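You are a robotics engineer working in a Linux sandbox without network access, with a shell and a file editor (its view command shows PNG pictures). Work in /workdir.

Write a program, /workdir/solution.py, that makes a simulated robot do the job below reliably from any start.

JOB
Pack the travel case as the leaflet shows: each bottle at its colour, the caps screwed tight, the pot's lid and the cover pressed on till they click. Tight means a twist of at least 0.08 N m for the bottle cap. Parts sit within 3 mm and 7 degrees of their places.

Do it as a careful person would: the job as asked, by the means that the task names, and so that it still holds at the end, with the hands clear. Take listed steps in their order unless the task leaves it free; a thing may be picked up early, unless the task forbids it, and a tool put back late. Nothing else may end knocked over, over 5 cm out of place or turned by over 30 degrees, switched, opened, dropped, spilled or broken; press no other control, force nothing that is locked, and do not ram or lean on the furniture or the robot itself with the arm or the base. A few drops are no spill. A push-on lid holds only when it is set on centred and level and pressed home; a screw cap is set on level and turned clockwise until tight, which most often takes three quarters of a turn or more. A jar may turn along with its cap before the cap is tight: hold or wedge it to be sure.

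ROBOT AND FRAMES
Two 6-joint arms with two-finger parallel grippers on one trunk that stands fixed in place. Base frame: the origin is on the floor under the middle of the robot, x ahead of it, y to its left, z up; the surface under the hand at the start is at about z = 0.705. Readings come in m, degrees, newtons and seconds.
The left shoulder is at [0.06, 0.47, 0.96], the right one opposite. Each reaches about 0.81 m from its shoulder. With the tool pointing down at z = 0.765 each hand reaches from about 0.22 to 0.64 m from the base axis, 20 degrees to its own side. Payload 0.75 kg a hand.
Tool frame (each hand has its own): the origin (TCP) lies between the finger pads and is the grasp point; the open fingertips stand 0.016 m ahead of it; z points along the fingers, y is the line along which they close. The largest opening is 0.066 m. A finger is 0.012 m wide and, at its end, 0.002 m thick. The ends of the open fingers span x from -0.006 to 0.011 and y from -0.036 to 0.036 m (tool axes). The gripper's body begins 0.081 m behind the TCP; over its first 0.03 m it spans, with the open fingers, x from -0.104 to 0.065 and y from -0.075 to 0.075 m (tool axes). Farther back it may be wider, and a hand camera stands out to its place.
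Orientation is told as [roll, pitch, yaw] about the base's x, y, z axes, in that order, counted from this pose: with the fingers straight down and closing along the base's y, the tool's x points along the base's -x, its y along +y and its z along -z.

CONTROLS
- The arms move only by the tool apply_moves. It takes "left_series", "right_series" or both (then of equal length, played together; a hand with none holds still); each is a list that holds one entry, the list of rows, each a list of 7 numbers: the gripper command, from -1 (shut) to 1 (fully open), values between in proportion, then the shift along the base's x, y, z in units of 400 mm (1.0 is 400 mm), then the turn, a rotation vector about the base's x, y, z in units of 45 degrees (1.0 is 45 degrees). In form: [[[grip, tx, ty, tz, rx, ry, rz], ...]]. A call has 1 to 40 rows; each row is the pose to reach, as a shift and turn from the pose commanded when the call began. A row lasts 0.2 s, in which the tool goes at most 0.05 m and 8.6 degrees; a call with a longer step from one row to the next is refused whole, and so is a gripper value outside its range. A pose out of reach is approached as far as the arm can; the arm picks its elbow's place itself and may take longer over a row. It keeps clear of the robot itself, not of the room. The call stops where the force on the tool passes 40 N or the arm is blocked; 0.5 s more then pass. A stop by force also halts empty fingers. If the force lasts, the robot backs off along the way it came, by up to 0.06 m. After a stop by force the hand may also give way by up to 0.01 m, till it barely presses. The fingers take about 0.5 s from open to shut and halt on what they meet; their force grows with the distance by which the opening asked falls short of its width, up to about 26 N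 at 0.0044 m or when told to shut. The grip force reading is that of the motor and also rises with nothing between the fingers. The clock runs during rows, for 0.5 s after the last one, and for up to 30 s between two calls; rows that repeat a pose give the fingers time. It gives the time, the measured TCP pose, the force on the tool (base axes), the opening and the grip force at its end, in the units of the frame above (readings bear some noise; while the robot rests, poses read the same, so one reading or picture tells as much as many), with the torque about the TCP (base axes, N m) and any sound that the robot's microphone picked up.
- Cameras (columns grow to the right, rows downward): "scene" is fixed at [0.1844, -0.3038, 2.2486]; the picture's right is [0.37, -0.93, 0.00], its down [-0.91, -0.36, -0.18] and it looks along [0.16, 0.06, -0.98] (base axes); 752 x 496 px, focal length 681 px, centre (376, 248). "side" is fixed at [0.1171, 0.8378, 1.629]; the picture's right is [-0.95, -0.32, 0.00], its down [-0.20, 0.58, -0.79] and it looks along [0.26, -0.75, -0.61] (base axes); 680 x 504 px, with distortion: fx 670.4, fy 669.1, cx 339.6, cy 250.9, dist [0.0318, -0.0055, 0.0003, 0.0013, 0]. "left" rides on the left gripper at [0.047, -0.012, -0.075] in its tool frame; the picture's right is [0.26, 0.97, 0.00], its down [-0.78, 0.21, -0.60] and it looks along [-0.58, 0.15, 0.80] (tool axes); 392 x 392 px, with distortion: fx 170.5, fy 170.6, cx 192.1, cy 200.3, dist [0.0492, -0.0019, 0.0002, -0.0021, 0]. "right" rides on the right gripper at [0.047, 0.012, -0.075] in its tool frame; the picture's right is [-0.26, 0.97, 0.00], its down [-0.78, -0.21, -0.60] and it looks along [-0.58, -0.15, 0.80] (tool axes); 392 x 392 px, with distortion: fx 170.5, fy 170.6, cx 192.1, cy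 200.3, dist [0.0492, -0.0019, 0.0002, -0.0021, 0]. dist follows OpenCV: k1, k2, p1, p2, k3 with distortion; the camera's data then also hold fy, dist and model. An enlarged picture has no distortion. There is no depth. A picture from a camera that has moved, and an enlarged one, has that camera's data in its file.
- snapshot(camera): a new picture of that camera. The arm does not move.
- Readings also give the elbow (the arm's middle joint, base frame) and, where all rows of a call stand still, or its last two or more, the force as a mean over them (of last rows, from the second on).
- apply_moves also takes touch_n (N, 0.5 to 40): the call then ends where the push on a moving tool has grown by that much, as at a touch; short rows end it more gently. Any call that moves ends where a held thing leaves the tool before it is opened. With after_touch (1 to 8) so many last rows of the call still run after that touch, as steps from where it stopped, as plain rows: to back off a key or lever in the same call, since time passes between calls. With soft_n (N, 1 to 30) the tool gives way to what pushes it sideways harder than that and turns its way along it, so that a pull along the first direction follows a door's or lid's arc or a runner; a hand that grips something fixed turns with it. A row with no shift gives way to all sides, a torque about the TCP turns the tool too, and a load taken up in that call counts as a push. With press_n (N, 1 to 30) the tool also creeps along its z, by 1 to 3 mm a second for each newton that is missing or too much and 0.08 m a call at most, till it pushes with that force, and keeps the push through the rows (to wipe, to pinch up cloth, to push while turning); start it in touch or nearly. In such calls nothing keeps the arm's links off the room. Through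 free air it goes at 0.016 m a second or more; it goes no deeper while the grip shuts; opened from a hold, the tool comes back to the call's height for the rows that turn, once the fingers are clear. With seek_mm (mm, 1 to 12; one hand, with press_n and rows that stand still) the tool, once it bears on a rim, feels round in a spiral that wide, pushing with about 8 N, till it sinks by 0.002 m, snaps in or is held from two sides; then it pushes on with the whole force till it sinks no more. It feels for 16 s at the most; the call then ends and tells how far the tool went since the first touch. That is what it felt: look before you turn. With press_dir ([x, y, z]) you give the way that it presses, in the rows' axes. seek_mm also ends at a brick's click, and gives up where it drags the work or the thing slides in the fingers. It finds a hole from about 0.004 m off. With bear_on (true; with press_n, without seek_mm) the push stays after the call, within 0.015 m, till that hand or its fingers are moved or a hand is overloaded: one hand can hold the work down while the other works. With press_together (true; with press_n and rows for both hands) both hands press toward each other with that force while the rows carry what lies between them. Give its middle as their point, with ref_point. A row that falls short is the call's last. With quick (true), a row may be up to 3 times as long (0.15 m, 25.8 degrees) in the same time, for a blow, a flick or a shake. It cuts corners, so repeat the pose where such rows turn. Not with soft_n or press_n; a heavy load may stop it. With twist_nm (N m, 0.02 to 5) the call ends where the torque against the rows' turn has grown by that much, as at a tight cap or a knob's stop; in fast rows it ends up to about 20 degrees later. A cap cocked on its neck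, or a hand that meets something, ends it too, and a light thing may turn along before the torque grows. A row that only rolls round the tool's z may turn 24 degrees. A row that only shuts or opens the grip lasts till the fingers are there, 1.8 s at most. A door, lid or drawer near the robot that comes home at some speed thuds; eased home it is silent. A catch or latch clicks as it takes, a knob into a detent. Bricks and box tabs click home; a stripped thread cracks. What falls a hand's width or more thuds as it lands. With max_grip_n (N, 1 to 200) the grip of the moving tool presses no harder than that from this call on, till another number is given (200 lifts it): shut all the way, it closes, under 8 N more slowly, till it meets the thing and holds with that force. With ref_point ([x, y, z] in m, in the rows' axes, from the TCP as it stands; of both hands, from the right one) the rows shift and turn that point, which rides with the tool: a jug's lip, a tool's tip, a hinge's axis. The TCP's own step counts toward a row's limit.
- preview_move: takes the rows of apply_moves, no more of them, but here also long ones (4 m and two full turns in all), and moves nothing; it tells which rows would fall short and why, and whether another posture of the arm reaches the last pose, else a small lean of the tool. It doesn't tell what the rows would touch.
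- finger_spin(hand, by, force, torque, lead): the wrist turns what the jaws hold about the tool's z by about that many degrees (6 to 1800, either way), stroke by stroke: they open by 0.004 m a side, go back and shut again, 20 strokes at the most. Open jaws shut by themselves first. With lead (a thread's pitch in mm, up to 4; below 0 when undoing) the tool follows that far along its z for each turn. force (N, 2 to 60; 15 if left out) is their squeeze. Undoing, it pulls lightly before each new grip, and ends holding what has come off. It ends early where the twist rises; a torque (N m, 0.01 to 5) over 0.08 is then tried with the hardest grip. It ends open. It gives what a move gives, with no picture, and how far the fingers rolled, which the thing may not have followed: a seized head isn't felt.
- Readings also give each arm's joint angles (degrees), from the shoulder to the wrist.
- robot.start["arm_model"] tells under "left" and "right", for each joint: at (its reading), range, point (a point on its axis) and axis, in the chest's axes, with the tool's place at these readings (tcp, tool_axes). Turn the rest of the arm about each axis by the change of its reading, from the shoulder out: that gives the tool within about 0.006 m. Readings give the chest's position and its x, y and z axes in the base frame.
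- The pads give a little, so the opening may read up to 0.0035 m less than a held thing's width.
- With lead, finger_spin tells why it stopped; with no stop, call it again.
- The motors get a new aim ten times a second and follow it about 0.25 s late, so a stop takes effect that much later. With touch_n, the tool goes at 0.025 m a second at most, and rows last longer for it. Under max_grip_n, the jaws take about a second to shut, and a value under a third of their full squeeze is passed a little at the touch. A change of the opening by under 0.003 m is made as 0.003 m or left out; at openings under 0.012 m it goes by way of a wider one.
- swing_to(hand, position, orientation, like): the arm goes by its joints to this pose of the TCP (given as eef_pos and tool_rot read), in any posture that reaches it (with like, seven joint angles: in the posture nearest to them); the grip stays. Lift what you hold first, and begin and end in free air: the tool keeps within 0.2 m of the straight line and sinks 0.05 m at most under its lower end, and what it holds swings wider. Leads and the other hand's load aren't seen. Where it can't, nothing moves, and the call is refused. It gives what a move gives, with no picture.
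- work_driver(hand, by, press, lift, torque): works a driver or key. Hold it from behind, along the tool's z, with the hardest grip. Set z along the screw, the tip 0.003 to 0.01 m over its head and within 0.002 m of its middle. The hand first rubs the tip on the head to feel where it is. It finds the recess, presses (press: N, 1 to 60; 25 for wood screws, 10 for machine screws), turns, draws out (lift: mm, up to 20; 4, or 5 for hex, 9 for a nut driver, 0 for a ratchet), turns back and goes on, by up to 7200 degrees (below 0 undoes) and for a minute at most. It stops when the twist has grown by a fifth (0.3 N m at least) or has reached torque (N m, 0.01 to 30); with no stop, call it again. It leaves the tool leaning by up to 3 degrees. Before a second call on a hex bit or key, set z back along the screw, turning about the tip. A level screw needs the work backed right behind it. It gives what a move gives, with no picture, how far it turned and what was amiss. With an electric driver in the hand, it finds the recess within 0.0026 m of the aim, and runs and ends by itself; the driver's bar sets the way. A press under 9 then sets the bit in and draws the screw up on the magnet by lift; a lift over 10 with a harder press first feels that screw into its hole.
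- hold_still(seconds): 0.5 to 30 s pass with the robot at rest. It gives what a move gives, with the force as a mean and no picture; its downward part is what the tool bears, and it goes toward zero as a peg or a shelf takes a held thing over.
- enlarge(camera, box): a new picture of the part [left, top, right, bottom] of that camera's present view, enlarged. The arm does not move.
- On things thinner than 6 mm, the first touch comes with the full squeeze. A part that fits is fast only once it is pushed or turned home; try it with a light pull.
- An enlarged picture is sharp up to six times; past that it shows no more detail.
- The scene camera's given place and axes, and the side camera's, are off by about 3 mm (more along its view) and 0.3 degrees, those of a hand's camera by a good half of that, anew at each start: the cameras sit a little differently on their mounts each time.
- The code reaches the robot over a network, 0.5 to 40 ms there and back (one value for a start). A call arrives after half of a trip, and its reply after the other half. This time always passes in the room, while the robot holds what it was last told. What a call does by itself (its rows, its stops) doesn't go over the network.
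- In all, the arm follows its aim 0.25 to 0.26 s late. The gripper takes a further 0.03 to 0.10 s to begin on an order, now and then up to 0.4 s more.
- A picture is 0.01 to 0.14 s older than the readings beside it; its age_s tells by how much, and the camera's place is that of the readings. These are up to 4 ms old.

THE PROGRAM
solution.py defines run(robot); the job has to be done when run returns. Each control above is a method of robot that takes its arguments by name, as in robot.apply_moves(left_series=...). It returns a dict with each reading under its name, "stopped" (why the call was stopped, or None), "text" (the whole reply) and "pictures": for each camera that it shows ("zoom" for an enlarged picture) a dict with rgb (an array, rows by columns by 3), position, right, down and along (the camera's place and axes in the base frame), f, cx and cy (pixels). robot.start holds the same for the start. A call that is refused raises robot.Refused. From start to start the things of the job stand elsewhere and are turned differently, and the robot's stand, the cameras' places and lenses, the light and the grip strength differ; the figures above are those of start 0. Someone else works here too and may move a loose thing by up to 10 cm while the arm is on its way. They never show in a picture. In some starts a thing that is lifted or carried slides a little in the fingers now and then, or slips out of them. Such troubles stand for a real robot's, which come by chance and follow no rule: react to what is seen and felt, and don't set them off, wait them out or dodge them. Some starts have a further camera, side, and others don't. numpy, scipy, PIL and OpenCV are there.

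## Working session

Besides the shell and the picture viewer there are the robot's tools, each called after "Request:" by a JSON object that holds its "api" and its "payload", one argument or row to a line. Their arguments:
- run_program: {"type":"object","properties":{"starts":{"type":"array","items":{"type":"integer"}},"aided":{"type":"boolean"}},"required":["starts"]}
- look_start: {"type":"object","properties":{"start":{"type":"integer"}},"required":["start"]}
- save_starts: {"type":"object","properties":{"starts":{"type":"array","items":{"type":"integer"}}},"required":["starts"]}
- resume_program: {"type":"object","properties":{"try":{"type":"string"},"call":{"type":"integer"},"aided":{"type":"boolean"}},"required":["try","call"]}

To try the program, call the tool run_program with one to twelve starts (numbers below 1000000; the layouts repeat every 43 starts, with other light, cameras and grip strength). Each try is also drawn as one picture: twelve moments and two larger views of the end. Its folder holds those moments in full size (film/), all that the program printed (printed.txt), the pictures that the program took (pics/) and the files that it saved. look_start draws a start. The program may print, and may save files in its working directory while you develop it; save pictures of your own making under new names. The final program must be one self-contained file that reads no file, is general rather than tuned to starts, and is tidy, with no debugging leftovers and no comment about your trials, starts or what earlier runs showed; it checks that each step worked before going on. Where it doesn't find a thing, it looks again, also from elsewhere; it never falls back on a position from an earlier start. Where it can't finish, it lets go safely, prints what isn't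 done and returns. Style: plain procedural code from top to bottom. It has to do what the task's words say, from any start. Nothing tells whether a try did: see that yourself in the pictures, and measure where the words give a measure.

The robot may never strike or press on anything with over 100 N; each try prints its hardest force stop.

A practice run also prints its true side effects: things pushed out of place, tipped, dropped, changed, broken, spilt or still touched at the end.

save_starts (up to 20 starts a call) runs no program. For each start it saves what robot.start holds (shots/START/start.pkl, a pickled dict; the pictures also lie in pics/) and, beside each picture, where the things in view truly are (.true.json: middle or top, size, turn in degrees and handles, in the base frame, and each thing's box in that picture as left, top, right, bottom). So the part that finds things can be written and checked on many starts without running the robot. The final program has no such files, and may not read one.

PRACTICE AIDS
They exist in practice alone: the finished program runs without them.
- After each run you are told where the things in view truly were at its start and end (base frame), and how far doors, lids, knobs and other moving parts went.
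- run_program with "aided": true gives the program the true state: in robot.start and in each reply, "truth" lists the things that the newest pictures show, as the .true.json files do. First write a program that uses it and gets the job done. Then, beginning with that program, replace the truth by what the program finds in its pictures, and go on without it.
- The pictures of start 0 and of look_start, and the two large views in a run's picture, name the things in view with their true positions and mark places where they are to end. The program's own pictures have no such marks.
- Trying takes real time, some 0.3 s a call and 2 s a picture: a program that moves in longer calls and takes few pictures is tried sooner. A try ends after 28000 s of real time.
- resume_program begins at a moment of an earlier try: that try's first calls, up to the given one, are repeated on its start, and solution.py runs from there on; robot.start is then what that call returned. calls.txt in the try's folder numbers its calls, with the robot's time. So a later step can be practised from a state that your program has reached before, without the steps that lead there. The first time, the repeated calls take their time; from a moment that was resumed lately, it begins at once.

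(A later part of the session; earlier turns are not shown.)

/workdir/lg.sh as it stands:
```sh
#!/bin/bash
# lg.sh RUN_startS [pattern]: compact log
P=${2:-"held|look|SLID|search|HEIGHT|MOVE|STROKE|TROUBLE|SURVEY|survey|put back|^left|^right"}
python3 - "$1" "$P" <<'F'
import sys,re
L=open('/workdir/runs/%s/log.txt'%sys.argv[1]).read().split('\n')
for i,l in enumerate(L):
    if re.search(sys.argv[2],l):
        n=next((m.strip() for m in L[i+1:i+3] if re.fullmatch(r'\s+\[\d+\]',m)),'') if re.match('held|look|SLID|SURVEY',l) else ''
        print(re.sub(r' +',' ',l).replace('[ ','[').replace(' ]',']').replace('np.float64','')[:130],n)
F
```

```bash
cd /workdir; cat src/i_handle.py src/w_main.py src/x_dev.py
```

```text
# ---------------------------------------------------------------- handling

# Sideways offsets, in m, at which a thing is offered to its place in turn.
OFFERS = [np.zeros((1, 3)), [np.zeros(3), *ring(0.0012, 0, 4)], ring(0.0022, 0, 8), ring(0.0034, 0, 8)]
THREAD = 0.006    # how far a cap goes down as it is screwed on


def blockers(arm, thing):
    return others_than(thing, arm.held) + ([held_pose(arm)] if arm.held else [])


def look_at(arm, name, doubt):
    """Fits a mapped thing to what the hand's camera shows. Gives it and the share of its outline that fits."""
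    thing = world.things[name]
    view = close_up(arm.name, corners_of(thing, 0.006 + 1.5 * doubt))
    if view is None:
        return thing, 0
    found, share = fit_resting(view, thing, doubt, blockers(arm, thing))
    log('look', name, (middle(found) - middle(thing)) * 1e3, np.degrees(turn_between(thing.R, found.R)), '%.2f' % share); dump(name, view, [found], blockers(arm, thing))  #D
    return found, share


def confirm(arm, name):
    """Makes sure with the hand's camera that a thing lies as it is mapped, and refines that."""
    mapped = world.things[name]
    found, share = look_at(arm, name, 0.005)
    if share < (0.6 if name in ("case", "cover") else 0.75):
        view = close_up(arm.name, corners_of(mapped, 0.06))
        other = view and search(arm.name, view, mapped, blockers(arm, mapped), (middle(mapped), 0.035))
        if other and other.share > share + 0.05:
            found, share = other, other.share
        log('searched', name, other and (other.share, (middle(other) - middle(mapped)) * 1e3))  #D
    if share < 0.45:
        world.refuted.append(world.things.pop(name))
        raise Trouble(f"the {name} is not where it was")
    enter(name, found)
    turned = norm(found.R[:, 2] - mapped.R[:, 2] if found.kind in ROUND else turn_between(mapped.R, found.R))
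    if norm(middle(found) - middle(mapped)) > 0.012 or turned > 0.2:
        raise Trouble(f"the {name} lies otherwise than planned")


def check_grip(arm):
    if abs(arm.width - arm.gripped) > 0.003:
        raise Trouble(f"the {arm.held.kind} is not in the fingers as it should be")


def check_hold(arm):
    """Sees with the hand's camera how the thing sits in the fingers: it may have slid."""
    check_grip(arm)
    thing, (p, R) = held_pose(arm), tool(arm)
    view, pinch = close_up(arm.name, corners_of(thing, 0.008)), p + R @ PINCH
    others = [world.things["case"]] if thing.kind != "case" and "case" in world.things else []
    seen, share = refit(view, thing, spread_of([0.001, 0.0002, 0.001], [2, 1.5, 1], R), 0.003, others, pinch)
    log('held', thing.kind, (seen.p + seen.R @ thing.R.T @ (pinch - thing.p) - pinch) @ R * 1e3, np.degrees(turn_between(thing.R, seen.R) @ R), '%.2f' % share)  #D
    if share < 0.75:
        loose, down = spread_of([0.004, 0.0002, 0.004], [2, 8, 1], R), R[2, 1] * R[:, 1] - UP
        trials = [shifted(thing, np.r_[slide * down, pitch * R[:, 1]], pinch)
                  for slide in (-0.005, 0, 0.005, 0.011) for pitch in (0, -0.2, 0.2)]
        other, better = max((refit(view, trial, loose, 0.004, others, pinch) for trial in trials), key=lambda fit: fit[1])
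        if better > share + 0.15:
            seen, share = other, better
            log('SLID', (seen.p + seen.R @ thing.R.T @ (pinch - thing.p) - pinch) @ R * 1e3, np.degrees(turn_between(thing.R, seen.R) @ R), '%.2f' % share)  #D
    dump('held', view, [seen], others)  #D
    if share > 0.5:
        arm.hold = (seen.p - p) @ R, R.T @ seen.R


def shut_on(arm, thing, move):
    """Shuts the fingers on a thing: they set it straight and in the middle between them."""
    (p, R), planned = tool(arm), move.take[1].T
    pitch = np.arctan2(*(R.T @ thing.R[:, 2])[::2]) - np.arctan2(*planned[::2, 2])
    arm.hold = (thing.p - p) @ R * [1, 0, 1] - planned @ move.take[0] * [0, 1, 0], about(1, pitch) @ planned
    set_opening(arm, 0)
    state(arm, 'shut')  #D
    arm.held, arm.gripped = thing, move.width - 0.0015
    check_grip(arm)


def take(name, move):
    """Grips a thing as planned and lifts it."""
    arm = move.arm

    def grip_pose():
        return placed(world.things[name], move.take[0]), world.things[name].R @ move.take[1]

    p, R = grip_pose()
    openings = [min(move.width + extra, FULL_OPEN) for extra in (0.018, 0.013, 0.008)]
    others = obstacles(world.things[name])
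    set_opening(arm, next((w for w in openings if jaw_room(arm, p, R, LIFT, w, others) > 0.003), openings[-1]))
    travel(arm, joints(arm, p - BACK_OFF * R[:, 2], R))
    confirm(arm, name)
    p, R = grip_pose()
    glide(arm, p - 0.022 * R[:, 2], R)
    settle(arm, 0.001, 0.002, tries=3)
    glide(arm, p, R, 0.008)
    if norm(miss(arm)[:3]) > 0.007:
        raise Trouble(f"the fingers met something on their way to the {name}")
    settle(arm, tries=6)
    state(arm, 'at')  #D
    shut_on(arm, world.things[name], move)
    rise(arm, LIFT)
    state(arm, 'lifted')  #D
    check_hold(arm)


def aim(arm, goal, R, height=0.0):
    """The tool pose, turned about as R, that holds the thing at this height over its goal."""
    axes = R @ arm.hold[1]
    if goal.kind in ROUND:
        R = turn(np.cross(axes[:, 2], goal.R[:, 2])) @ R
    else:
        side = np.sign(axes[:, 0] @ goal.R[:, 0])
        R = goal.R * [side, side, 1] @ arm.hold[1].T
    return goal.p + height * UP - R @ arm.hold[0], R


def carry(arm, p, R):
    travel(arm, joints(arm, p, R))
    check_hold(arm)


def lower(arm, p, R, step, tries=2):
    """Lowers the tool to a pose in steps, keeping it in line, till it bears on something. Gives the height left."""
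    height = tool(arm, arm.goal)[0][2] - p[2]
    for height in np.linspace(height, 0, max(int(height / step), 0) + 2)[1:]:
        glide(arm, p + height * UP, R, 0.004)
        state(arm, 'low%.0f' % (height * 1e3))  #D
        if miss(arm)[2] < -0.0045:
            break
        settle(arm, height=0.01, tries=tries)
    return tool(arm)[0][2] - p[2]


def ease(arm):
    """Takes the load off a tool that bears on something."""
    p, R = tool(arm, arm.goal)
    arm.push = np.zeros(6)
    glide(arm, np.r_[p[:2], tool(arm)[0][2]], R, 0.004)


def let_go(arm):
    ease(arm)
    arm.held = None
    set_opening(arm, arm.width + 0.009)
    state(arm, 'open')  #D
    back_off(arm)


def back_off(arm):
    p, R = tool(arm, arm.goal)
    glide(arm, p - BACK_OFF * R[:, 2], R)


def set_down(name, move):
    """Sets the held thing down on the board."""
    arm = move.arm
    carry(arm, *aim(arm, move.goal, move.put, LIFT))
    glide(arm, *aim(arm, move.goal, move.put, 0.01))
    settle(arm, 0.002, 0.002, tries=3)
    left = lower(arm, *aim(arm, move.goal, move.put, -0.008), 0.005, 0)
    check_grip(arm)
    if left > 0.02:
        raise Trouble(f"something is under the {name}")
    enter(name, grounded(moved(move.goal, held_pose(arm).p, move.goal.R)))
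    let_go(arm)


def sight_seat(name, move):
    """Carries the thing to where the hand's camera sees past it, and finds its place exactly."""
    arm, kind = move.arm, KIT[name][0]
    p, R = aim(arm, seat(name), move.put, HOVER[kind] - SEAT[kind])
    if kind == "cover":
        sides = [p + 0.095 * side * R[:, 1] for side in (arm.side, -arm.side)]
        p = min(sides, key=lambda p: strain(arm, p[None], R[None], 0)[0] + 9 * (room_at(arm, solve(arm, p, R)) < 0.02))
    carry(arm, p, R)
    case, share = look_at(arm, "case", 0.005)
    if share < 0.45:
        raise Trouble("the case is not where it was")
    enter("case", case)
    goal, host = seat(name), {"cap": name.replace("cap", "bottle"), "lid": "pot"}.get(kind)
    if host:
        found, share = look_at(arm, host, 0.002)
        if share > 0.5:
            goal.p[:2] = found.p[:2]
    return goal


def insert(name, move):
    """Lowers the held thing into its place, offering it anew a little aside as long as it bears on the rim."""
    arm, kind = move.arm, KIT[name][0]
    mouth, hover = MOUTH[kind] - SEAT[kind], HOVER[kind] - SEAT[kind]
    landing = THREAD if kind == "cap" else 0
    for offsets in OFFERS:
        goal = sight_seat(name, move)
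        glide(arm, *aim(arm, goal, move.put, hover))
        for offset in offsets:
            offer = moved(goal, goal.p + goal.R @ offset, goal.R)
            glide(arm, *aim(arm, offer, move.put, mouth + 0.005))
            settle(arm, 0.0005, tilt=0.006 if kind == "cover" else 0.012)
            state(arm, 'offer')  #D
            lower(arm, *aim(arm, offer, move.put, max(mouth - 0.008, landing)), 0.003)
            if miss(arm)[2] > -0.0045:
                lower(arm, *aim(arm, offer, move.put, landing - 0.006), 0.006, 1)
            check_hold(arm)
            height = held_pose(arm).p[2] - goal.p[2]
            log('HEIGHT', name, offset * 1e3, '%.1f' % (height * 1e3), (held_pose(arm).p - goal.p)[:2] @ goal.R[:2, :2] * 1e3)  #D
            if height < (mouth + landing) / 2:
                return goal
        glide(arm, *aim(arm, offer, move.put, hover))
    raise Trouble(f"the {name} does not go into its place")


def press_home(arm):
    """Presses the held lid or cover harder and harder till it clicks."""
    for force in range(4, 33, 4):
        if "snap" not in world.heard:
            set_push(arm, -force * UP, 0.4)
            state(arm, 'push%d' % force)  #D
    if "snap" not in world.heard:
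        raise Trouble(f"the {arm.held.kind} did not click")


def roll_to(arm, degrees):
    """Turns the last joint alone. Gives the twist that the hand then feels."""
    follow(arm, [np.r_[arm.goal[:5], np.radians(degrees)]])
    return world.reading[arm.name + "_moment"][2]


def regrip(move):
    """Opens the fingers round the cap, turns them back and takes it anew, upright and in the middle."""
    arm = move.arm
    ease(arm)
    cap = held_pose(arm)
    arm.held = None
    set_opening(arm, 0.031)
    roll_to(arm, -158)
    R = tool(arm, arm.goal)[1]
    glide(arm, cap.p + move.take[0][2] * UP, turn(np.cross(R[:, 2], -UP)) @ R, 0.004)
    settle(arm, height=0.001, tries=6)
    state(arm, 'back')  #D
    shut_on(arm, moved(cap, cap.p, LEVEL), move)
    check_hold(arm)


def screw(move, goal):
    """Runs the cap down under a light push, then tightens it under one that keeps the bottle from turning."""
    arm, force = move.arm, 5
    for stroke in range(7):
        if stroke or abs(arm.hold[0][0]) > 0.002 or abs(arm.hold[1][0, 2]) > 0.05:
            regrip(move)
        ease(arm)
        rise(arm, -0.002, 0.004)
        set_push(arm, -force * UP, 0.6)
        twists = []
        for angle in np.arange(150, np.degrees(arm.goal[5]), -25)[::-1]:
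            twists.append(roll_to(arm, angle))
            state(arm, 't%d/%.2f' % (np.degrees(arm.q[5]), np.degrees(arm.goal[5] - arm.q[5])))  #D
            if min(twists[-2:]) > 0.25 and len(twists) > 1:
                break
        check_hold(arm)
        height = held_pose(arm).p[2] - goal.p[2]
        log('STROKE', stroke, force, 'h%.1f' % (height * 1e3), 'tw %.3f' % np.mean(twists[-6:]), (np.array(twists) * 100).round().astype(int))  #D
        if force > 5 and height < 0.0025 and np.mean(twists[-6:]) > 0.125:
            return
        if stroke and (height < 0.0025 or stroke > 2):
            force = min(max(force + 4, 13), 21)
    raise Trouble("the cap does not get tight")


def pack(name, move):
    """Puts the held thing into its place and makes it fast."""
    arm, kind = move.arm, KIT[name][0]
    world.heard = ""
    goal = insert(name, move)
    save_state('inserted ' + name)  #D
    if kind == "cap":
        screw(move, goal)
    elif kind in ("lid", "cover"):
        press_home(arm)
    let_go(arm)
    enter(name, packed(name))
    look_at(arm, name, 0.003)


def put_back(name, arm):
    """After a setback: sets a thing that is still held down where it came from, and frees the hand."""
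    if arm.held and arm.width > arm.gripped / 2:
        thing, arm.gripped = arm.held, arm.width
        ease(arm)
        if distance(world.things["case"], held_pose(arm).p) < 0.08 and name != "case":
            rise(arm, max(0, BOARD_Z + HOVER[thing.kind] - held_pose(arm).p[2]))
        set_down(name, Record(arm=arm, goal=thing, put=thing.R @ arm.hold[1].T))
    elif arm.held:
        world.things.pop(name)
        let_go(arm)
    elif tool(arm)[0][2] < BOARD_Z + 0.11:
        ease(arm)
        back_off(arm)


# ---------------------------------------------------------------- the job

STEPS = [["pink bottle", "yellow bottle", "green bottle"], ["pink cap", "yellow cap", "green cap"],
         ["pot"], ["lid"], ["soap"], ["cover"]]


def wake(robot):
    world.robot, world.things = robot, {"deck": new_thing("deck", None, [0, 0, 0.835], LEVEL)}
    world.arms = {name: Record(name=name, side=side, shoulder=np.array([0.06, 0.47 * side, 0.96]),
                               signs=np.array([-side, 1, 1, -side, 1, -side]), error=np.zeros(9),
                               spread=ERROR_SPREAD, opening=FULL_OPEN, held=None)
                  for name, side in (("left", 1), ("right", -1))}
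    take_reading(robot.start)
    world.scene_shift, world.refuted, world.setbacks = np.zeros(3), [], 0
    world.cameras = {name: view_from(picture) for name, picture in robot.start["pictures"].items()}
    for arm in world.arms.values():
        (p, R), view = tool(arm), world.cameras[arm.name]
        arm.mount = (view.p - p) @ R, R.T @ view.R
        lose_track(arm)


def to_do(names):
    return [name for name in names if name not in world.things or not world.things[name].packed]


def choose_move(names):
    """The next move towards packing one of these things: the name of what to move, and how."""
    if "case" not in world.things:
        raise Trouble("the case was not found")
    if to_do(STEPS[1]) and neck_reach(world.things["case"]) > SCREW_REACH + 0.008:
        move = plan_case()
        if move:
            move.last = False
            return "case", move
    names = [name for name in names if name in world.things]
    for name in names:
        move = plan(world.things[name], [seat(name)], [0], True)
        if move:
            return name, move
    for name in names:
        other, move = plan_clearing(name)
        if move:
            move.last = False
            return other, move
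    for name in names:
        world.refuted.append(world.things.pop(name))
    raise Trouble("no way was found to the next thing")


def free_hands(name):
    """Leaves both hands empty: a held thing goes back to its place or, failing that, straight down."""
    for arm in world.arms.values():
        try:
            put_back(name, arm)
        except (Trouble, world.robot.Refused) as trouble:
            log('  put back:', trouble)  #D
            if arm.held:
                p, R = tool(arm, arm.goal)
                lower(arm, p + (TABLE_Z - 0.01 - corners_of(held_pose(arm))[:, 2].min()) * UP, R, 0.006, 0)
                world.things.pop(name, None)
                let_go(arm)


def work(names):
    """Makes moves till all these things are packed. False if that takes too many."""
    names, name, world.setbacks = list(names), None, 0
    for _ in range(8 + 4 * len(names)):
        try:
            survey()
            search_by_hand(list(KIT))
            save_state('round')  #D
            name, move = choose_move(to_do(names))
            log('MOVE', name, move.arm.name, move.last, move.width, 't%.0f' % world.reading['time_s'])  #D
            take(name, move)
            (pack if move.last else set_down)(name, move)
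        except (Trouble, world.robot.Refused) as trouble:
            print("Setback:", trouble)
            log('TROUBLE', trouble)  #D
            world.setbacks += 1
            names.sort(key=lambda other: other == name)
            free_hands(name)
        if not to_do(names):
            return True
    return False


def run(robot):
    wake(robot)
    try:
        for arm in world.arms.values():
            park(arm)
        map_table()
        search_scene(list(KIT))
        for arm in world.arms.values():
            calibrate(arm)
            log(arm.name, np.degrees(arm.error[:6]), arm.error[6:] * 1000, arm.mount[0] * 1e3)  #D
            park(arm)
        for names in STEPS:
            if not work(names):
                break
        for arm in world.arms.values():
            park(arm)
    except (Trouble, robot.Refused) as trouble:
        print("Stopped:", trouble)
    left = to_do(sum(STEPS, []))
    print("Not done: " + ", ".join(left) if left else "The case is packed.")

import pickle
np.set_printoptions(precision=1,suppress=True,linewidth=190)
LOG=open('log.txt','w')
def log(*a): print(*a,file=LOG,flush=True)
def dump(name,view,things,others=()):
    dump.n=getattr(dump,'n',0)+1; name=name.replace(' ','_')
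    pickle.dump((Record(**{**vars(view),'image':view.image.astype(np.uint8)}),things,others),open('v%03d_%s.pkl'%(dump.n,name),'wb'))
    import json; json.dump(getattr(dump,'truth',None),open('t%03d.json'%dump.n,'w'),default=lambda o:np.array(o).tolist())
    k=2 if view.image.shape[1]<400 else 1
    im=cv2.resize((255*(view.image/255)**0.6).astype(np.uint8),None,fx=k,fy=k,interpolation=cv2.INTER_CUBIC)
    for t in things:
        for corners,col in outlines(t,view.f/norm(t.p-view.p)>3200):
            P,N=contour(view,corners); ok=in_sight(view,P,[b for b in [*things,*others,*view.fingers] if b is not t and b.kind not in('board','case')])
            if t.kind in ('bottle','pot'): ok&=~hides(t,view.p,2*P-view.p,-0.0003)
            if ok.any():
                for u,o in zip(project(view,P[ok]),find_edges(view,P[ok],N[ok],col,3)): cv2.circle(im,tuple(((u+.5)*k-.5).round().astype(int)),k,(0,255,0) if abs(o)<1.2 else (255,0,0),-1)
    cv2.putText(im,'%d %s'%(dump.n,name),(5,30),0,1.1,(255,255,0),2); cv2.imwrite('d%03d_%s.jpg'%(dump.n,name),im[...,::-1]); LOG.write('   [%d]\n'%dump.n)
def state(arm,tag):
    r=world.reading; p,R=tool(arm); h=arm.name
    print(arm.side,*arm.command,*arm.q,*r[h+'_wrist_force'],*r[h+'_moment'],file=open('k.txt','a'))
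    extra={k:str(v)[:90] for k,v in r.items() if k in('heard','stopped') and v}
    log(' %-9s'%tag,'t%.0f'%r['time_s'],'z%.1f'%((p[2]-BOARD_Z)*1000),miss(arm)[:3]*1000,np.degrees(miss(arm)[3:]),'Fz%.0f'%r[h+'_wrist_force'][2],'Mz%.2f'%r[h+'_moment'][2],'w%.1f'%(arm.width*1000),extra or '')
class Counted:
    def __init__(s,robot,n=0): s.r,s.n,s.start,s.Refused=robot,n,robot.start,robot.Refused
    def __getattr__(s,k):
        f=getattr(s.r,k)
        def g(**kw):
            s.n+=1; r=f(**kw)
            if r.get('truth') and k in('enlarge','snapshot'): dump.truth=r['truth']
            return r
        return g
def save_state(tag=''):
    pickle.dump({k:v for k,v in vars(world).items() if k!='robot'},open('state_%d.pkl'%world.robot.n,'wb')); log('STATE',tag,world.robot.n)
def restore(robot,path):
    n=int(path.split('_')[-1][:-4]); vars(world).update(pickle.load(open('/workdir/runs/'+path,'rb'))); world.robot=Counted(robot,n); take_reading(robot.start)
    for t in world.things.values(): t.pieces=SHAPES[t.kind]
main=run
def run(robot):
    import traceback
    try: run2(robot)
    except Exception: log(traceback.format_exc()[-900:]); print('CRASH',traceback.format_exc()[-300:])
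def run2(robot): main(Counted(robot))
def go_on():
    try:
        for names in STEPS:
            if to_do(names) and not work(names): break
        for arm in world.arms.values(): park(arm)
    except Trouble as t: print('Stopped',t)
    print(to_do(sum(STEPS,[])))
```

```bash
cd /workdir; ./lg.sh 024_start5 "look|searched|MOVE|STROKE|TROUBLE|survey |HEIGHT" | head -150
```

```text
MOVE pink bottle left True 0.032 t90 
look pink bottle [-0.9 -0.2 0.] [-0. -0. 0.] 0.87 [2]
look case [-0.6 -0.2 -0.1] [0. 0. -0.1] 0.89 [5]
HEIGHT pink bottle [0. 0. 0.] 0.2 [1. 0.9] 
look pink bottle [0.8 -0.6 0.2] [-0. -0. 0.] 0.89 [7]
MOVE yellow bottle left True 0.032 t131 
look yellow bottle [-0.5 0.1 0.] [0. -0. 0.] 0.93 [9]
look case [0.4 0.2 0.8] [-0. -0. 0.] 0.85 [12]
HEIGHT yellow bottle [0. 0. 0.] -1.0 [0.6 1.] 
look yellow bottle [0.5 -0.3 -0.1] [-0. -0. 0.] 0.89 [14]
MOVE green bottle left True 0.032 t176 
look green bottle [-0.5 -0.3 -0.2] [0. -0. 0.] 0.98 [16]
look case [0.4 -0.2 0.] [0. -0. -0.1] 0.86 [19]
HEIGHT green bottle [0. 0. 0.] -0.8 [0.8 0.7] 
look green bottle [0.6 -0.2 -0.2] [-0. 0. 0.] 0.91 [21]
MOVE pink cap left True 0.025 t225 
look pink cap [-0.7 -0.8 -0.1] [-0. -0. 0.] 1.00 [23]
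look case [-0. 0.1 0.3] [-0. -0. -0.1] 0.77 [26]
look pink bottle [-0.2 -0.8 -0.2] [0. -0. -0.] 0.75 [27]
HEIGHT pink cap [0. 0. 0.] 5.6 [0.4 0.1] 
STROKE 0 5 h3.0 tw -0.007 [1 0 0 3 10 1 -2 0 0 -1 -3 2] 
STROKE 1 5 h0.6 tw 0.020 [8 -1 0 -2 -1 -1 4 1 4 2 3 -3 5] 
STROKE 2 13 h-1.3 tw 0.117 [5 -2 5 5 -2 7 11 6 9 11 9 15 20] 
STROKE 3 17 h-1.1 tw 0.152 [10 15 16 15 16 20 16 16 18 16 11 15 15] 
look pink cap [-2.6 2.1 0.1] [0. 0. 0.] 1.00 [36]
MOVE yellow cap left True 0.025 t408 
look yellow cap [-0.6 -0.9 -0.] [-0. -0. 0.] 1.00 [38]
look case [-1.3 2.1 0.1] [0. -0. 0.3] 0.79 [41]
look yellow bottle [0.3 -0.5 -0.5] [0. -0. 0.] 0.90 [42]
HEIGHT yellow cap [0. 0. 0.] 10.9 [0.8 0.2] 
look case [-0.4 -0. 0.] [0. -0. -0.2] 0.82 [45]
look yellow bottle [0.2 -0.5 -0.5] [0. -0. 0.] 0.89 [46]
HEIGHT yellow cap [0. 0. 0.] 5.1 [-0.2 0.1] 
STROKE 0 5 h2.4 tw 0.042 [2 6 6 6 4 5 3 9 7 2 4 0] 
STROKE 1 5 h0.3 tw 0.023 [8 1 6 1 1 -1 1 -1 4 2 3 3 3] 
STROKE 2 13 h-1.2 tw 0.132 [6 1 3 2 3 10 14 10 15 13 14 13 14] 
look yellow cap [0.1 1.4 0.] [-0. 0. 0.] 1.00 [53]
MOVE green cap left True 0.025 t565 
look green cap [-0.2 -0.4 -0.2] [-0. -0. 0.] 1.00 [55]
look case [0.9 1. -0.2] [0. -0. -0.4] 0.94 [58]
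look green bottle [-0.4 0.4 -0.1] [-0. -0. 0.] 0.80 [59]
HEIGHT green cap [0. 0. 0.] 5.6 [0.7 0.4] 
STROKE 0 5 h2.7 tw 0.040 [3 7 4 -1 1 4 6 2 5 2 5 4] 
STROKE 1 5 h0.2 tw 0.018 [2 4 -4 2 1 2 3 2 4 -1 1 2 3] 
STROKE 2 13 h-1.1 tw 0.143 [2 6 10 5 6 12 14 11 14 12 21 13 15] 
look green cap [-1.1 1.7 0.2] [0. -0. -0.] 1.00 [66]
MOVE pot left True 0.038 t714 
look pot [-0.1 -0.2 0.2] [0. 0. 0.] 1.00 [68]
look case [-1.3 1.7 0.1] [0. -0. -0.1] 0.73 [71]
HEIGHT pot [0. 0. 0.] -0.8 [0.2 0.6] 
look pot [0.8 -0.6 -0.3] [-0. -0. 0.] 1.00 [73]
MOVE lid right True 0.038 t770 
look lid [-2.4 0.5 -0.4] [0. -0. -0.] 1.00 [75]
look case [-0.7 -0.9 -0.1] [0. -0. -0.] 0.87 [78]
look pot [0. 0. 0.] [0. 0. 0.] 0.00 [79]
HEIGHT lid [0. 0. 0.] -0.6 [-1.1 -0.3] 
look lid [-0. -0. -0.7] [0. -0. -0.] 1.00 [81]
MOVE soap right True 0.036 t831 
look soap [-1.8 1. -0.9] [0. -0. 0.5] 1.00 [83]
look case [-0.2 0.9 -0.5] [-0. -0. -0.] 0.87 [86]
HEIGHT soap [0. 0. 0.] -0.9 [-0.2 0.3] 
look soap [0.1 -0.9 -0.6] [0. 0. 0.1] 0.98 [88]
MOVE cover right True 0.014 t878 
look cover [-2.1 0.5 -1.9] [0. -0. 0.] 0.98 [90]
look case [0. 0. 0.] [0. 0. 0.] 0.00 [93]
TROUBLE the case is not where it was 
MOVE cover right True 0.014 t928 
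look cover [-1.9 -0.4 -2.1] [0. -0. 0.1] 0.99 [96]
look case [0. 0. 0.] [0. 0. 0.] 0.00 [99]
TROUBLE the case is not where it was 
MOVE cover right False 0.05 t974 
look cover [0.5 -1.1 -0.1] [0. -0. -0.6] 0.73 [102]
MOVE cover left True 0.014 t1019 
look cover [1. -1.3 -0.2] [-0. -0. -0.] 0.99 [106]
look case [2.5 -1.1 0.1] [0. -0. 0.5] 0.23 [109]
TROUBLE the case is not where it was 
MOVE cover left True 0.014 t1054 
look cover [-0.5 -1.7 -0.3] [-0. -0. -0.5] 0.99 [112]
look case [2.8 -1.8 0.] [-0. 0. 1.] 0.27 [115]
TROUBLE the case is not where it was 
MOVE cover left True 0.014 t1088 
look cover [0.7 -3.3 -0.2] [-0. -0. -0.3] 0.98 [118]
look case [1.9 -0.7 0.1] [0. -0. -0.3] 0.30 [121]
TROUBLE the case is not where it was 
MOVE cover left True 0.014 t1128 
look cover [-1.5 1. -0.2] [-0. -0. -0.1] 0.99 [124]
look case [2. -1.2 0.3] [0. -0. 0.2] 0.30 [127]
TROUBLE the case is not where it was 
MOVE cover left True 0.014 t1164 
look cover [0.2 -2.1 -0.1] [-0. -0. -0.] 0.99 [130]
look case [2.2 -0.9 -0.1] [0. 0. 0.1] 0.27 [133]
TROUBLE the case is not where it was 
MOVE cover left True 0.014 t1200 
look cover [-0.3 0. -0.1] [0. -0. -0.] 0.98 [136]
look case [2.2 -0.6 -0.3] [-0. 0. -0.] 0.23 [139]
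TROUBLE the case is not where it was 
MOVE cover left True 0.014 t1248 
look cover [0.6 -1.3 -0.4] [0. -0. -0.1] 0.98 [142]
look case [1. -0.2 -0.1] [0. -0. 0.] 0.78 [145]
HEIGHT cover [0. 0. 0.] 0.1 [0.3 0.5] 
look cover [0.8 -0.6 -0.7] [0. -0. 0.2] 0.97 [147]
```

```bash
cd /workdir; cat ov.py; python3 ov.py 024:5 4 480 92 93 108 109 115 139 144 145
```

```text
import sys,glob,cv2,numpy as np
# ov.py RUN:START cols size numbers-or-globs
r,s=sys.argv[1].split(':'); run=f'runs/{int(r):03d}_start{s}'
n=int(sys.argv[2]); size=int(sys.argv[3]); fs=[]
for pat in sys.argv[4:]:
    if ':' in pat: r,s=pat.split(':'); run=f'runs/{int(r):03d}_start{s}'; continue
    fs+=sorted(glob.glob(f'{run}/d{int(pat):03d}_*' if pat.isdigit() else f'{run}/{pat}'))
ims=[]
for f in fs:
    im=cv2.imread(f); k=size/max(im.shape[:2]); im=cv2.resize(im,None,fx=k,fy=k,interpolation=cv2.INTER_AREA); c=np.zeros((size,size,3),np.uint8); c[:im.shape[0],:im.shape[1]]=im; ims.append(c)
ims+=[ims[0]*0]*(-len(ims)%n)
cv2.imwrite('tmp/a.png',np.vstack([np.hstack(ims[i:i+n]) for i in range(0,len(ims),n)])); print(len(fs))
8
```

View /workdir/tmp/a.png

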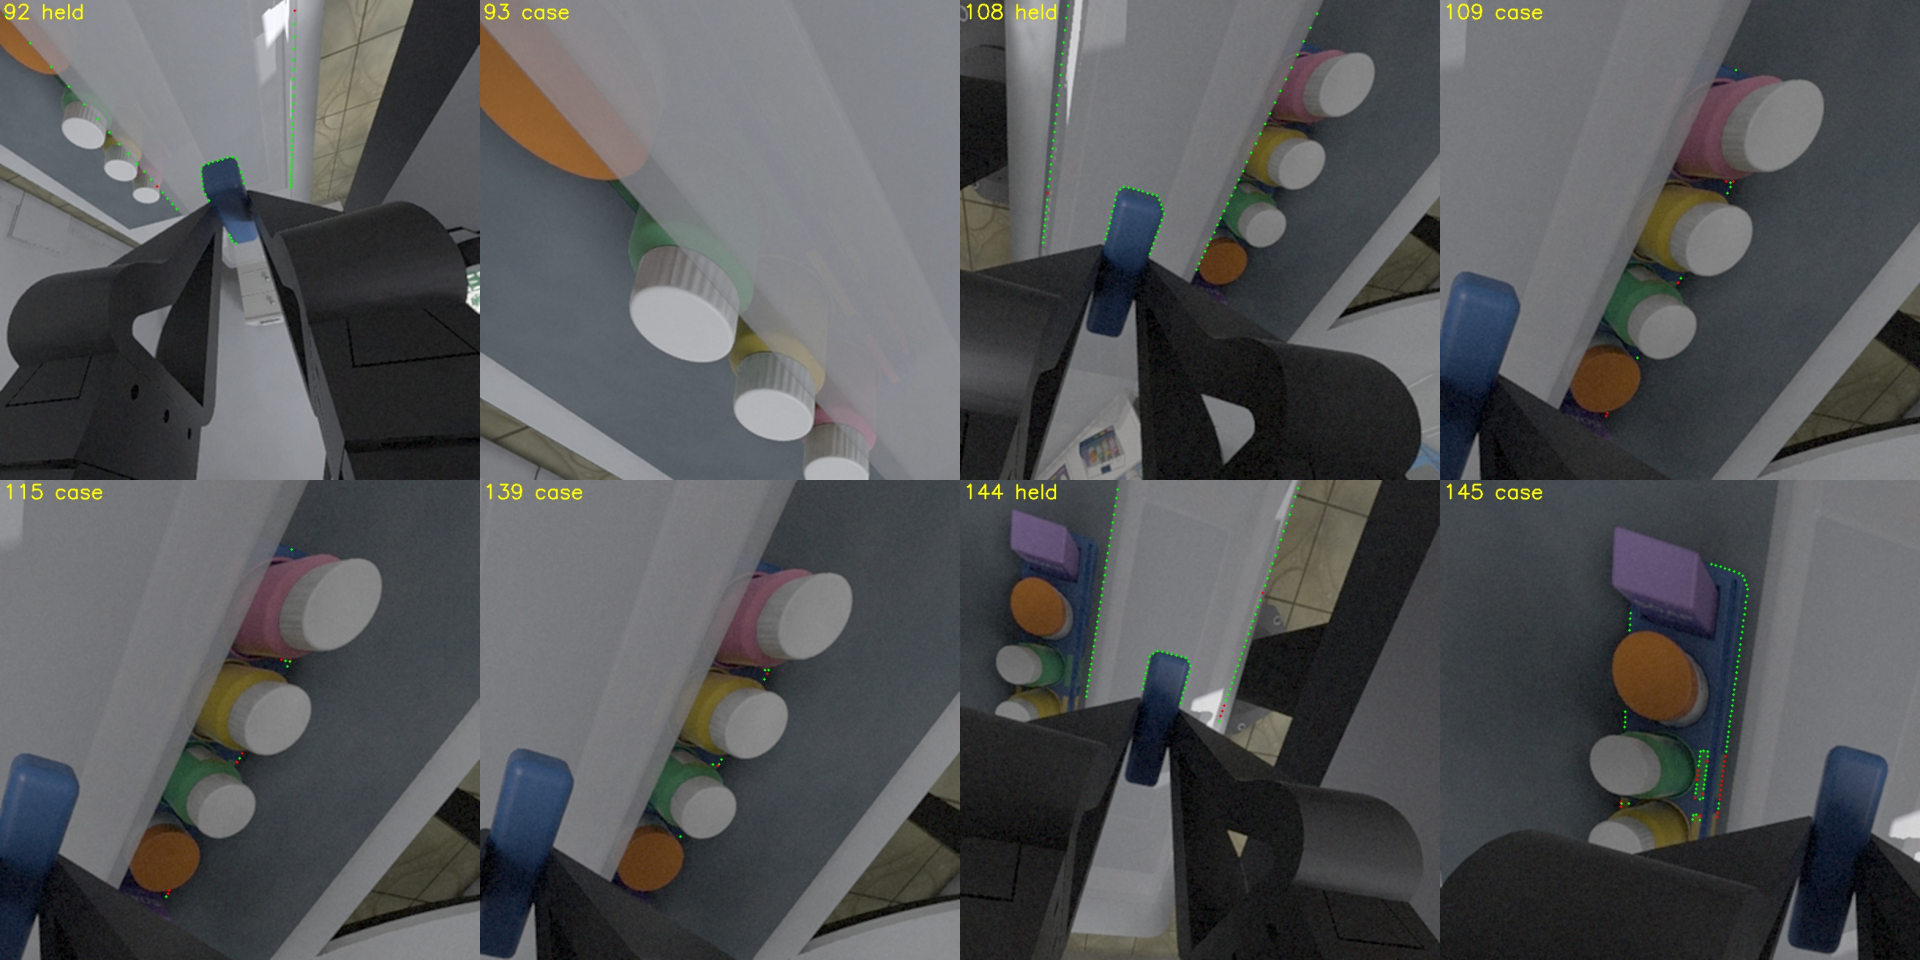

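```bash
cd /workdir; ./lg.sh 024_start6 "look|searched|MOVE|STROKE|TROUBLE|survey |HEIGHT|held|SLID" | sed -n 18,90p
```

```text
look yellow bottle [0.2 1. 0.6] [0. -0. 0.] 0.85 [14]
MOVE green bottle right True 0.032 t206 
look green bottle [-0.3 -1. 0.] [-0. -0. -0.] 0.93 [16]
held bottle [-0.3 0. 0.3] [0.5 -0.1 0.] 0.88 [17]
held bottle [-0.1 0. 0.2] [-0. 0.1 0.] 0.80 [18]
look case [1. -0.4 1.7] [-0. -0. 0.3] 0.89 [19]
held bottle [-0.2 -0. 0.1] [-0.4 -0.3 0.] 0.72 [20]
HEIGHT green bottle [0. 0. 0.] -0.4 [-0.1 1.] 
look green bottle [-0.2 0.3 -0.] [0. -0. 0.] 0.95 [21]
MOVE pink cap left False 0.025 t265 
look pink cap [1.1 1.1 -3.2] [-8.1 -9.7 -2.4] 0.90 [23]
TROUBLE the pink cap lies otherwise than planned 
MOVE yellow cap left False 0.025 t286 
look yellow cap [1.2 0.9 -0.] [-0. 0. 0.] 1.00 [25]
held cap [-0.2 -0. -0.1] [-0. 0. -0.] 0.98 [26]
held cap [-0.2 0. -0.2] [0.1 0.1 0.1] 0.97 [27]
MOVE yellow cap right True 0.025 t324 
look yellow cap [-2.7 -1.2 -0.2] [-0. -0. -0.] 1.00 [29]
held cap [-0.5 -0. -0.5] [0.3 0. 0.] 1.00 [30]
held cap [0. -0. 0.] [0.2 -0. -0.] 1.00 [31]
look case [-0.8 0.4 0.1] [-0. 0. -0.4] 0.77 [32]
look yellow bottle [0.2 0.7 -0.3] [-0. 0. 0.] 0.76 [33]
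held cap [0. 0. -0.] [-0.1 0. -0.] 1.00 [34]
HEIGHT yellow cap [0. 0. 0.] 5.7 [-0. 0.7] 
held cap [0.2 0. -0.3] [-0.1 0.2 -0.] 1.00 [35]
STROKE 0 5 h3.5 tw 0.053 [3 12 0 7 5 7 7 6 2 5 3 9] 
held cap [0.8 -0. -1.] [0.3 0.8 0.] 0.98 [36]
held cap [-0.2 -0. -0.3] [-0.1 -0. 0.] 1.00 [37]
STROKE 1 5 h0.7 tw 0.023 [3 6 5 3 -3 -1 2 7 1 2 1 1 2] 
held cap [-0.7 -0. -0.1] [-0.2 -0.4 0.] 1.00 [38]
held cap [-0.3 -0. -1.7] [0.4 0.4 0.] 1.00 [39]
STROKE 2 13 h-0.6 tw 0.070 [8 -1 2 -4 -2 6 10 9 7 4 9 5 8] 
held cap [0.5 -0. -0.3] [-0.1 0.3 0.] 1.00 [40]
held cap [-1.4 -0.1 -0.6] [1.4 -0.6 0.] 0.40 [41]
SLID [1.3 -0. -8.] [0.1 -0.5 -0.] 1.00 [41]
STROKE 3 17 h-0.6 tw 0.105 [-2 23 18 14 12 6 11 14 16 9 7 10 7] 
held cap [-0.4 -0. 0.1] [-0.3 -0.4 0.] 1.00 [42]
held cap [-1.5 -0.1 -0.7] [1.2 -0.5 0.] 0.44 [43]
SLID [0.5 -0. -6.5] [0.2 0.2 0.] 1.00 [43]
STROKE 4 21 h-0.4 tw 0.100 [0 15 13 15 17 10 14 11 12 8 11 13 5] 
held cap [-0.1 -0. -0.1] [0.8 -0. 0.] 1.00 [44]
held cap [-1.6 -0.1 -0.9] [1.5 -0.4 -0.] 0.47 [45]
SLID [0.4 0. -6.8] [-0.3 0.3 -0.] 1.00 [45]
STROKE 5 21 h-0.4 tw 0.150 [7 14 10 9 9 15 10 19 16 14 13 16 12] 
look yellow cap [-0.7 0.6 -0.1] [0. 0. 0.] 0.17 [46]
 survey case 0.30 [0.1 -6.3 0.1] 
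MOVE green cap left False 0.025 t575 
look green cap [-0.7 1. -0.1] [-0. -0. 0.] 1.00 [48]
held cap [-0.2 0.1 -1.8] [-0.9 0.5 -0.] 0.96 [49]
held cap [0.1 0. -0.4] [-0. 0.1 -0.] 0.96 [50]
 survey case 0.51 [0.3 1. -0.] 
MOVE green cap right True 0.025 t612 
look green cap [-1.2 -0.4 -0.4] [-0. -0. -0.] 1.00 [52]
held cap [-0.8 -0.1 -0.7] [0.5 -0.2 -0.] 1.00 [53]
held cap [0.1 -0. 0.] [0.1 -0.1 -0.] 1.00 [54]
look case [0.7 -0.8 -0.1] [0. -0. -0.2] 0.74 [55]
look green bottle [0.4 -0. 0.1] [0. -0. -0.] 0.29 [56]
held cap [-0.2 -0. -0.] [-0.1 -0.1 -0.] 1.00 [57]
HEIGHT green cap [0. 0. 0.] 12.8 [-1.2 0.8] 
held cap [-0.1 -0. 0.] [0.2 -0. -0.] 0.98 [58]
look case [-0.1 -0.7 0.1] [0. -0. 0.1] 0.70 [59]
look green bottle [0.9 0.2 -0.] [-0. 0. 0.] 0.28 [60]
held cap [-0. 0. 0.] [-0.1 -0.1 -0.] 1.00 [61]
HEIGHT green cap [0. 0. 0.] 12.4 [-1. 0.7] 
held cap [-0.3 -0. 0.1] [0.1 -0.4 0.] 1.00 [62]
HEIGHT green cap [1.2 0. 0.] 12.0 [0.1 1.] 
held cap [-0.5 -0.1 0.2] [0.4 -0.6 0.1] 1.00 [63]
HEIGHT green cap [0. 1.2 0.] 11.1 [-0.6 1.5] 
held cap [-0.4 -0.1 0.1] [0.3 -0.5 0.1] 1.00 [64]
HEIGHT green cap [-1.2 0. 0.] 10.8 [-1.5 1.2] 
held cap [-0.1 -0. 0.1] [0.1 -0.2 0.] 1.00 [65]
HEIGHT green cap [-0. -1.2 0.] 10.9 [-0.7 0.] 
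held cap [-0. -0. 0.] [0.1 -0.1 0.] 1.00 [66]
```

```bash
cd /workdir; ./lg.sh 024_start20 "look|searched|MOVE|STROKE|TROUBLE|survey |HEIGHT|held|SLID" | sed -n 18,100p
```

```text
MOVE yellow bottle right True 0.032 t235 
look yellow bottle [0. 2. -1.] [-0. -0. 0.] 0.77 [17]
held bottle [-0.2 -0.1 -0.7] [1.7 -0.1 -0.1] 0.93 [18]
held bottle [-0. -0. 0.1] [-0.1 0.1 -0.] 0.58 [19]
look case [0. 0.6 0.5] [-0. -0. 0.9] 0.85 [20]
held bottle [-0.1 -0. 0.2] [-0.3 0.3 -0.] 0.66 [21]
HEIGHT yellow bottle [0. 0. 0.] -0.4 [-0.7 -0.1] 
look yellow bottle [-0.2 0.8 0.2] [0. -0. 0.] 0.82 [22]
MOVE green bottle left True 0.032 t290 
look green bottle [-4.9 1.2 -2.6] [0. 0. 0.2] 0.63 [24]
searched green bottle ((0.7435294117647059), array([-4.1, 0.4, -0.6])) 
held bottle [0.3 0.1 -0.1] [0.8 0.8 0.3] 0.82 [25]
held bottle [0.2 -0. -0.3] [0. -0. -0.] 0.79 [26]
look case [4.6 -2.7 0.9] [-0. -0. -1.] 0.69 [27]
held bottle [0. 0. 0.] [-0.2 -0. -0.] 0.80 [28]
HEIGHT green bottle [0. 0. 0.] 23.7 [-0.8 1.2] 
held bottle [0. -0. -0.1] [0.1 -0.1 -0.] 0.81 [29]
look case [1.4 -0.2 0.] [-0. -0. 0.] 0.69 [30]
held bottle [0. 0. 0.] [-0.2 -0. -0.] 0.80 [31]
HEIGHT green bottle [0. 0. 0.] 24.1 [-0.5 0.5] 
held bottle [-0. -0. -0.] [0.3 -0. -0.] 0.84 [32]
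HEIGHT green bottle [1.2 0. 0.] 31.0 [-0.9 1.2] 
held bottle [0. -0. -0.] [0.1 -0. -0.1] 0.85 [33]
HEIGHT green bottle [0. 1.2 0.] 29.0 [-0.6 1.3] 
held bottle [0. 0. 0.] [-0.2 0. -0.1] 0.79 [34]
HEIGHT green bottle [-1.2 0. 0.] 23.9 [-1.7 0.9] 
held bottle [-0. -0. 0.] [0.2 -0.1 -0.] 0.85 [35]
HEIGHT green bottle [-0. -1.2 0.] 32.3 [-1.6 1.4] 
held bottle [-0. -0. -0.1] [0.1 -0. -0.] 0.84 [36]
look case [3.7 -2.5 -0.1] [-0. -0. -0.] 0.70 [37]
held bottle [0. 0. 0.1] [-0.2 0. -0.1] 0.82 [38]
HEIGHT green bottle [2.2 0. 0.] 24.0 [1.1 0.6] 
held bottle [-0. 0. 0.] [-0.1 0.1 -0.] 0.82 [39]
HEIGHT green bottle [1.6 1.6 0.] 23.9 [1.2 2.7] 
held bottle [0. 0. -0.] [-0.1 -0.1 -0.] 0.81 [40]
HEIGHT green bottle [0. 2.2 0.] 24.1 [-0.3 3.1] 
held bottle [-0.1 -0. -0.] [0.4 -0.1 -0.] 0.85 [41]
HEIGHT green bottle [-1.6 1.6 0.] 29.0 [-1.8 2.4] 
held bottle [-0. 0. 0.] [-0.2 -0. -0.1] 0.84 [42]
HEIGHT green bottle [-2.2 0. 0.] 24.0 [-2.9 1.] 
held bottle [0. 0. 0.] [-0.1 0.3 -0.] 0.85 [43]
HEIGHT green bottle [-1.6 -1.6 0.] 23.9 [-2.5 -0.2] 
held bottle [-0. -0. -0.] [0.3 -0. 0.] 0.82 [44]
HEIGHT green bottle [-0. -2.2 0.] 31.2 [-1.2 -0.2] 
held bottle [0.1 0. -0.] [-0.2 0.1 -0.1] 0.82 [45]
HEIGHT green bottle [1.6 -1.6 0.] 23.7 [-0.2 0.6] 
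held bottle [-0. -0. -0.] [0.1 -0.1 0.] 0.80 [46]
look case [-2.3 1.1 -0.] [-0. -0. -0.1] 0.83 [47]
held bottle [-0.1 0.1 -0.3] [-0.8 -0.8 -0.1] 0.83 [48]
HEIGHT green bottle [3.4 0. 0.] 22.4 [3.8 0.5] 
held bottle [0.1 -0. 0.2] [0.3 0.7 0.] 0.81 [49]
HEIGHT green bottle [2.4 2.4 0.] 0.1 [1.2 3.2] 
look green bottle [-4.3 -0.4 -0.1] [-0. 0. 0.] 0.60 [50]
MOVE pink cap right True 0.025 t506 
look pink cap [-0.1 -0.6 -0.5] [0. 0. 0.] 0.99 [52]
held cap [0.6 -0.1 -0.2] [0.1 -0.1 -0.] 0.94 [53]
held cap [0.1 -0. -0.2] [0.3 -0.2 -0.1] 0.97 [54]
look case [2.5 -1.2 -1.] [-0. -0. 1.6] 0.91 [55]
look pink bottle [-0.1 0.4 0.4] [-0. -0. -0.] 0.96 [56]
held cap [-0.5 -0. 0.1] [-0.8 -0.7 -0.] 0.97 [57]
HEIGHT pink cap [0. 0. 0.] 7.2 [-1.4 -1.4] 
held cap [0.1 -0. -0.5] [0.2 0. -0.] 0.98 [58]
STROKE 0 5 h5.0 tw 0.040 [-3 6 1 -1 2 7 3 5 5 7 5 -1] 
held cap [-1.2 -0. 0.4] [-0.1 -0.9 0.] 1.00 [59]
held cap [-0.1 -0. -0.3] [-0.5 -0.4 0.] 0.98 [60]
STROKE 1 5 h2.8 tw 0.005 [4 5 4 3 9 4 1 -2 1 4 3 -1 -2] 
held cap [0.1 -0.1 -0.2] [0. -0.4 -0.] 1.00 [61]
held cap [-0.2 -0.1 -0.5] [-0.3 -0.4 -0.] 0.98 [62]
STROKE 2 5 h1.4 tw 0.050 [0 1 -3 -5 3 9 3 6 3 8 7 3 3] 
held cap [-0.2 -0.1 -0.1] [0.7 -0.2 -0.] 1.00 [63]
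held cap [-0.6 -0. -1.3] [-0.1 0.1 0.] 1.00 [64]
STROKE 3 13 h0.4 tw 0.107 [12 11 11 10 6 14 11 10 11 15 9 12 7] 
held cap [-0.7 -0.1 -1.] [0.2 -0.1 0.] 1.00 [65]
held cap [-1.2 -0. -1.9] [0.7 0.2 -0.] 0.91 [66]
STROKE 4 17 h-1.8 tw 0.063 [1 10 11 7 7 11 2 10 7 1 8 7 5] 
held cap [0.4 -0.1 -2.5] [1.3 1.1 -0.] 1.00 [67]
held cap [0. -0. -0.8] [0.6 0.3 -0.] 0.71 [68]
SLID [3.1 0. -7.] [0. -5.5 0.] 0.99 [68]
STROKE 5 21 h1.3 tw 0.127 [5 13 9 10 17 9 10 8 13 14 10 17 14] 
look pink cap [0.7 0.8 -0.1] [-0. -0. -0.] 0.31 [69]
 survey case 0.50 [-1.9 -2.9 -0.1] 
MOVE yellow cap left False 0.025 t748 
look yellow cap [-3.4 0.4 -0.1] [-0. -0. -0.] 1.00 [71]
```

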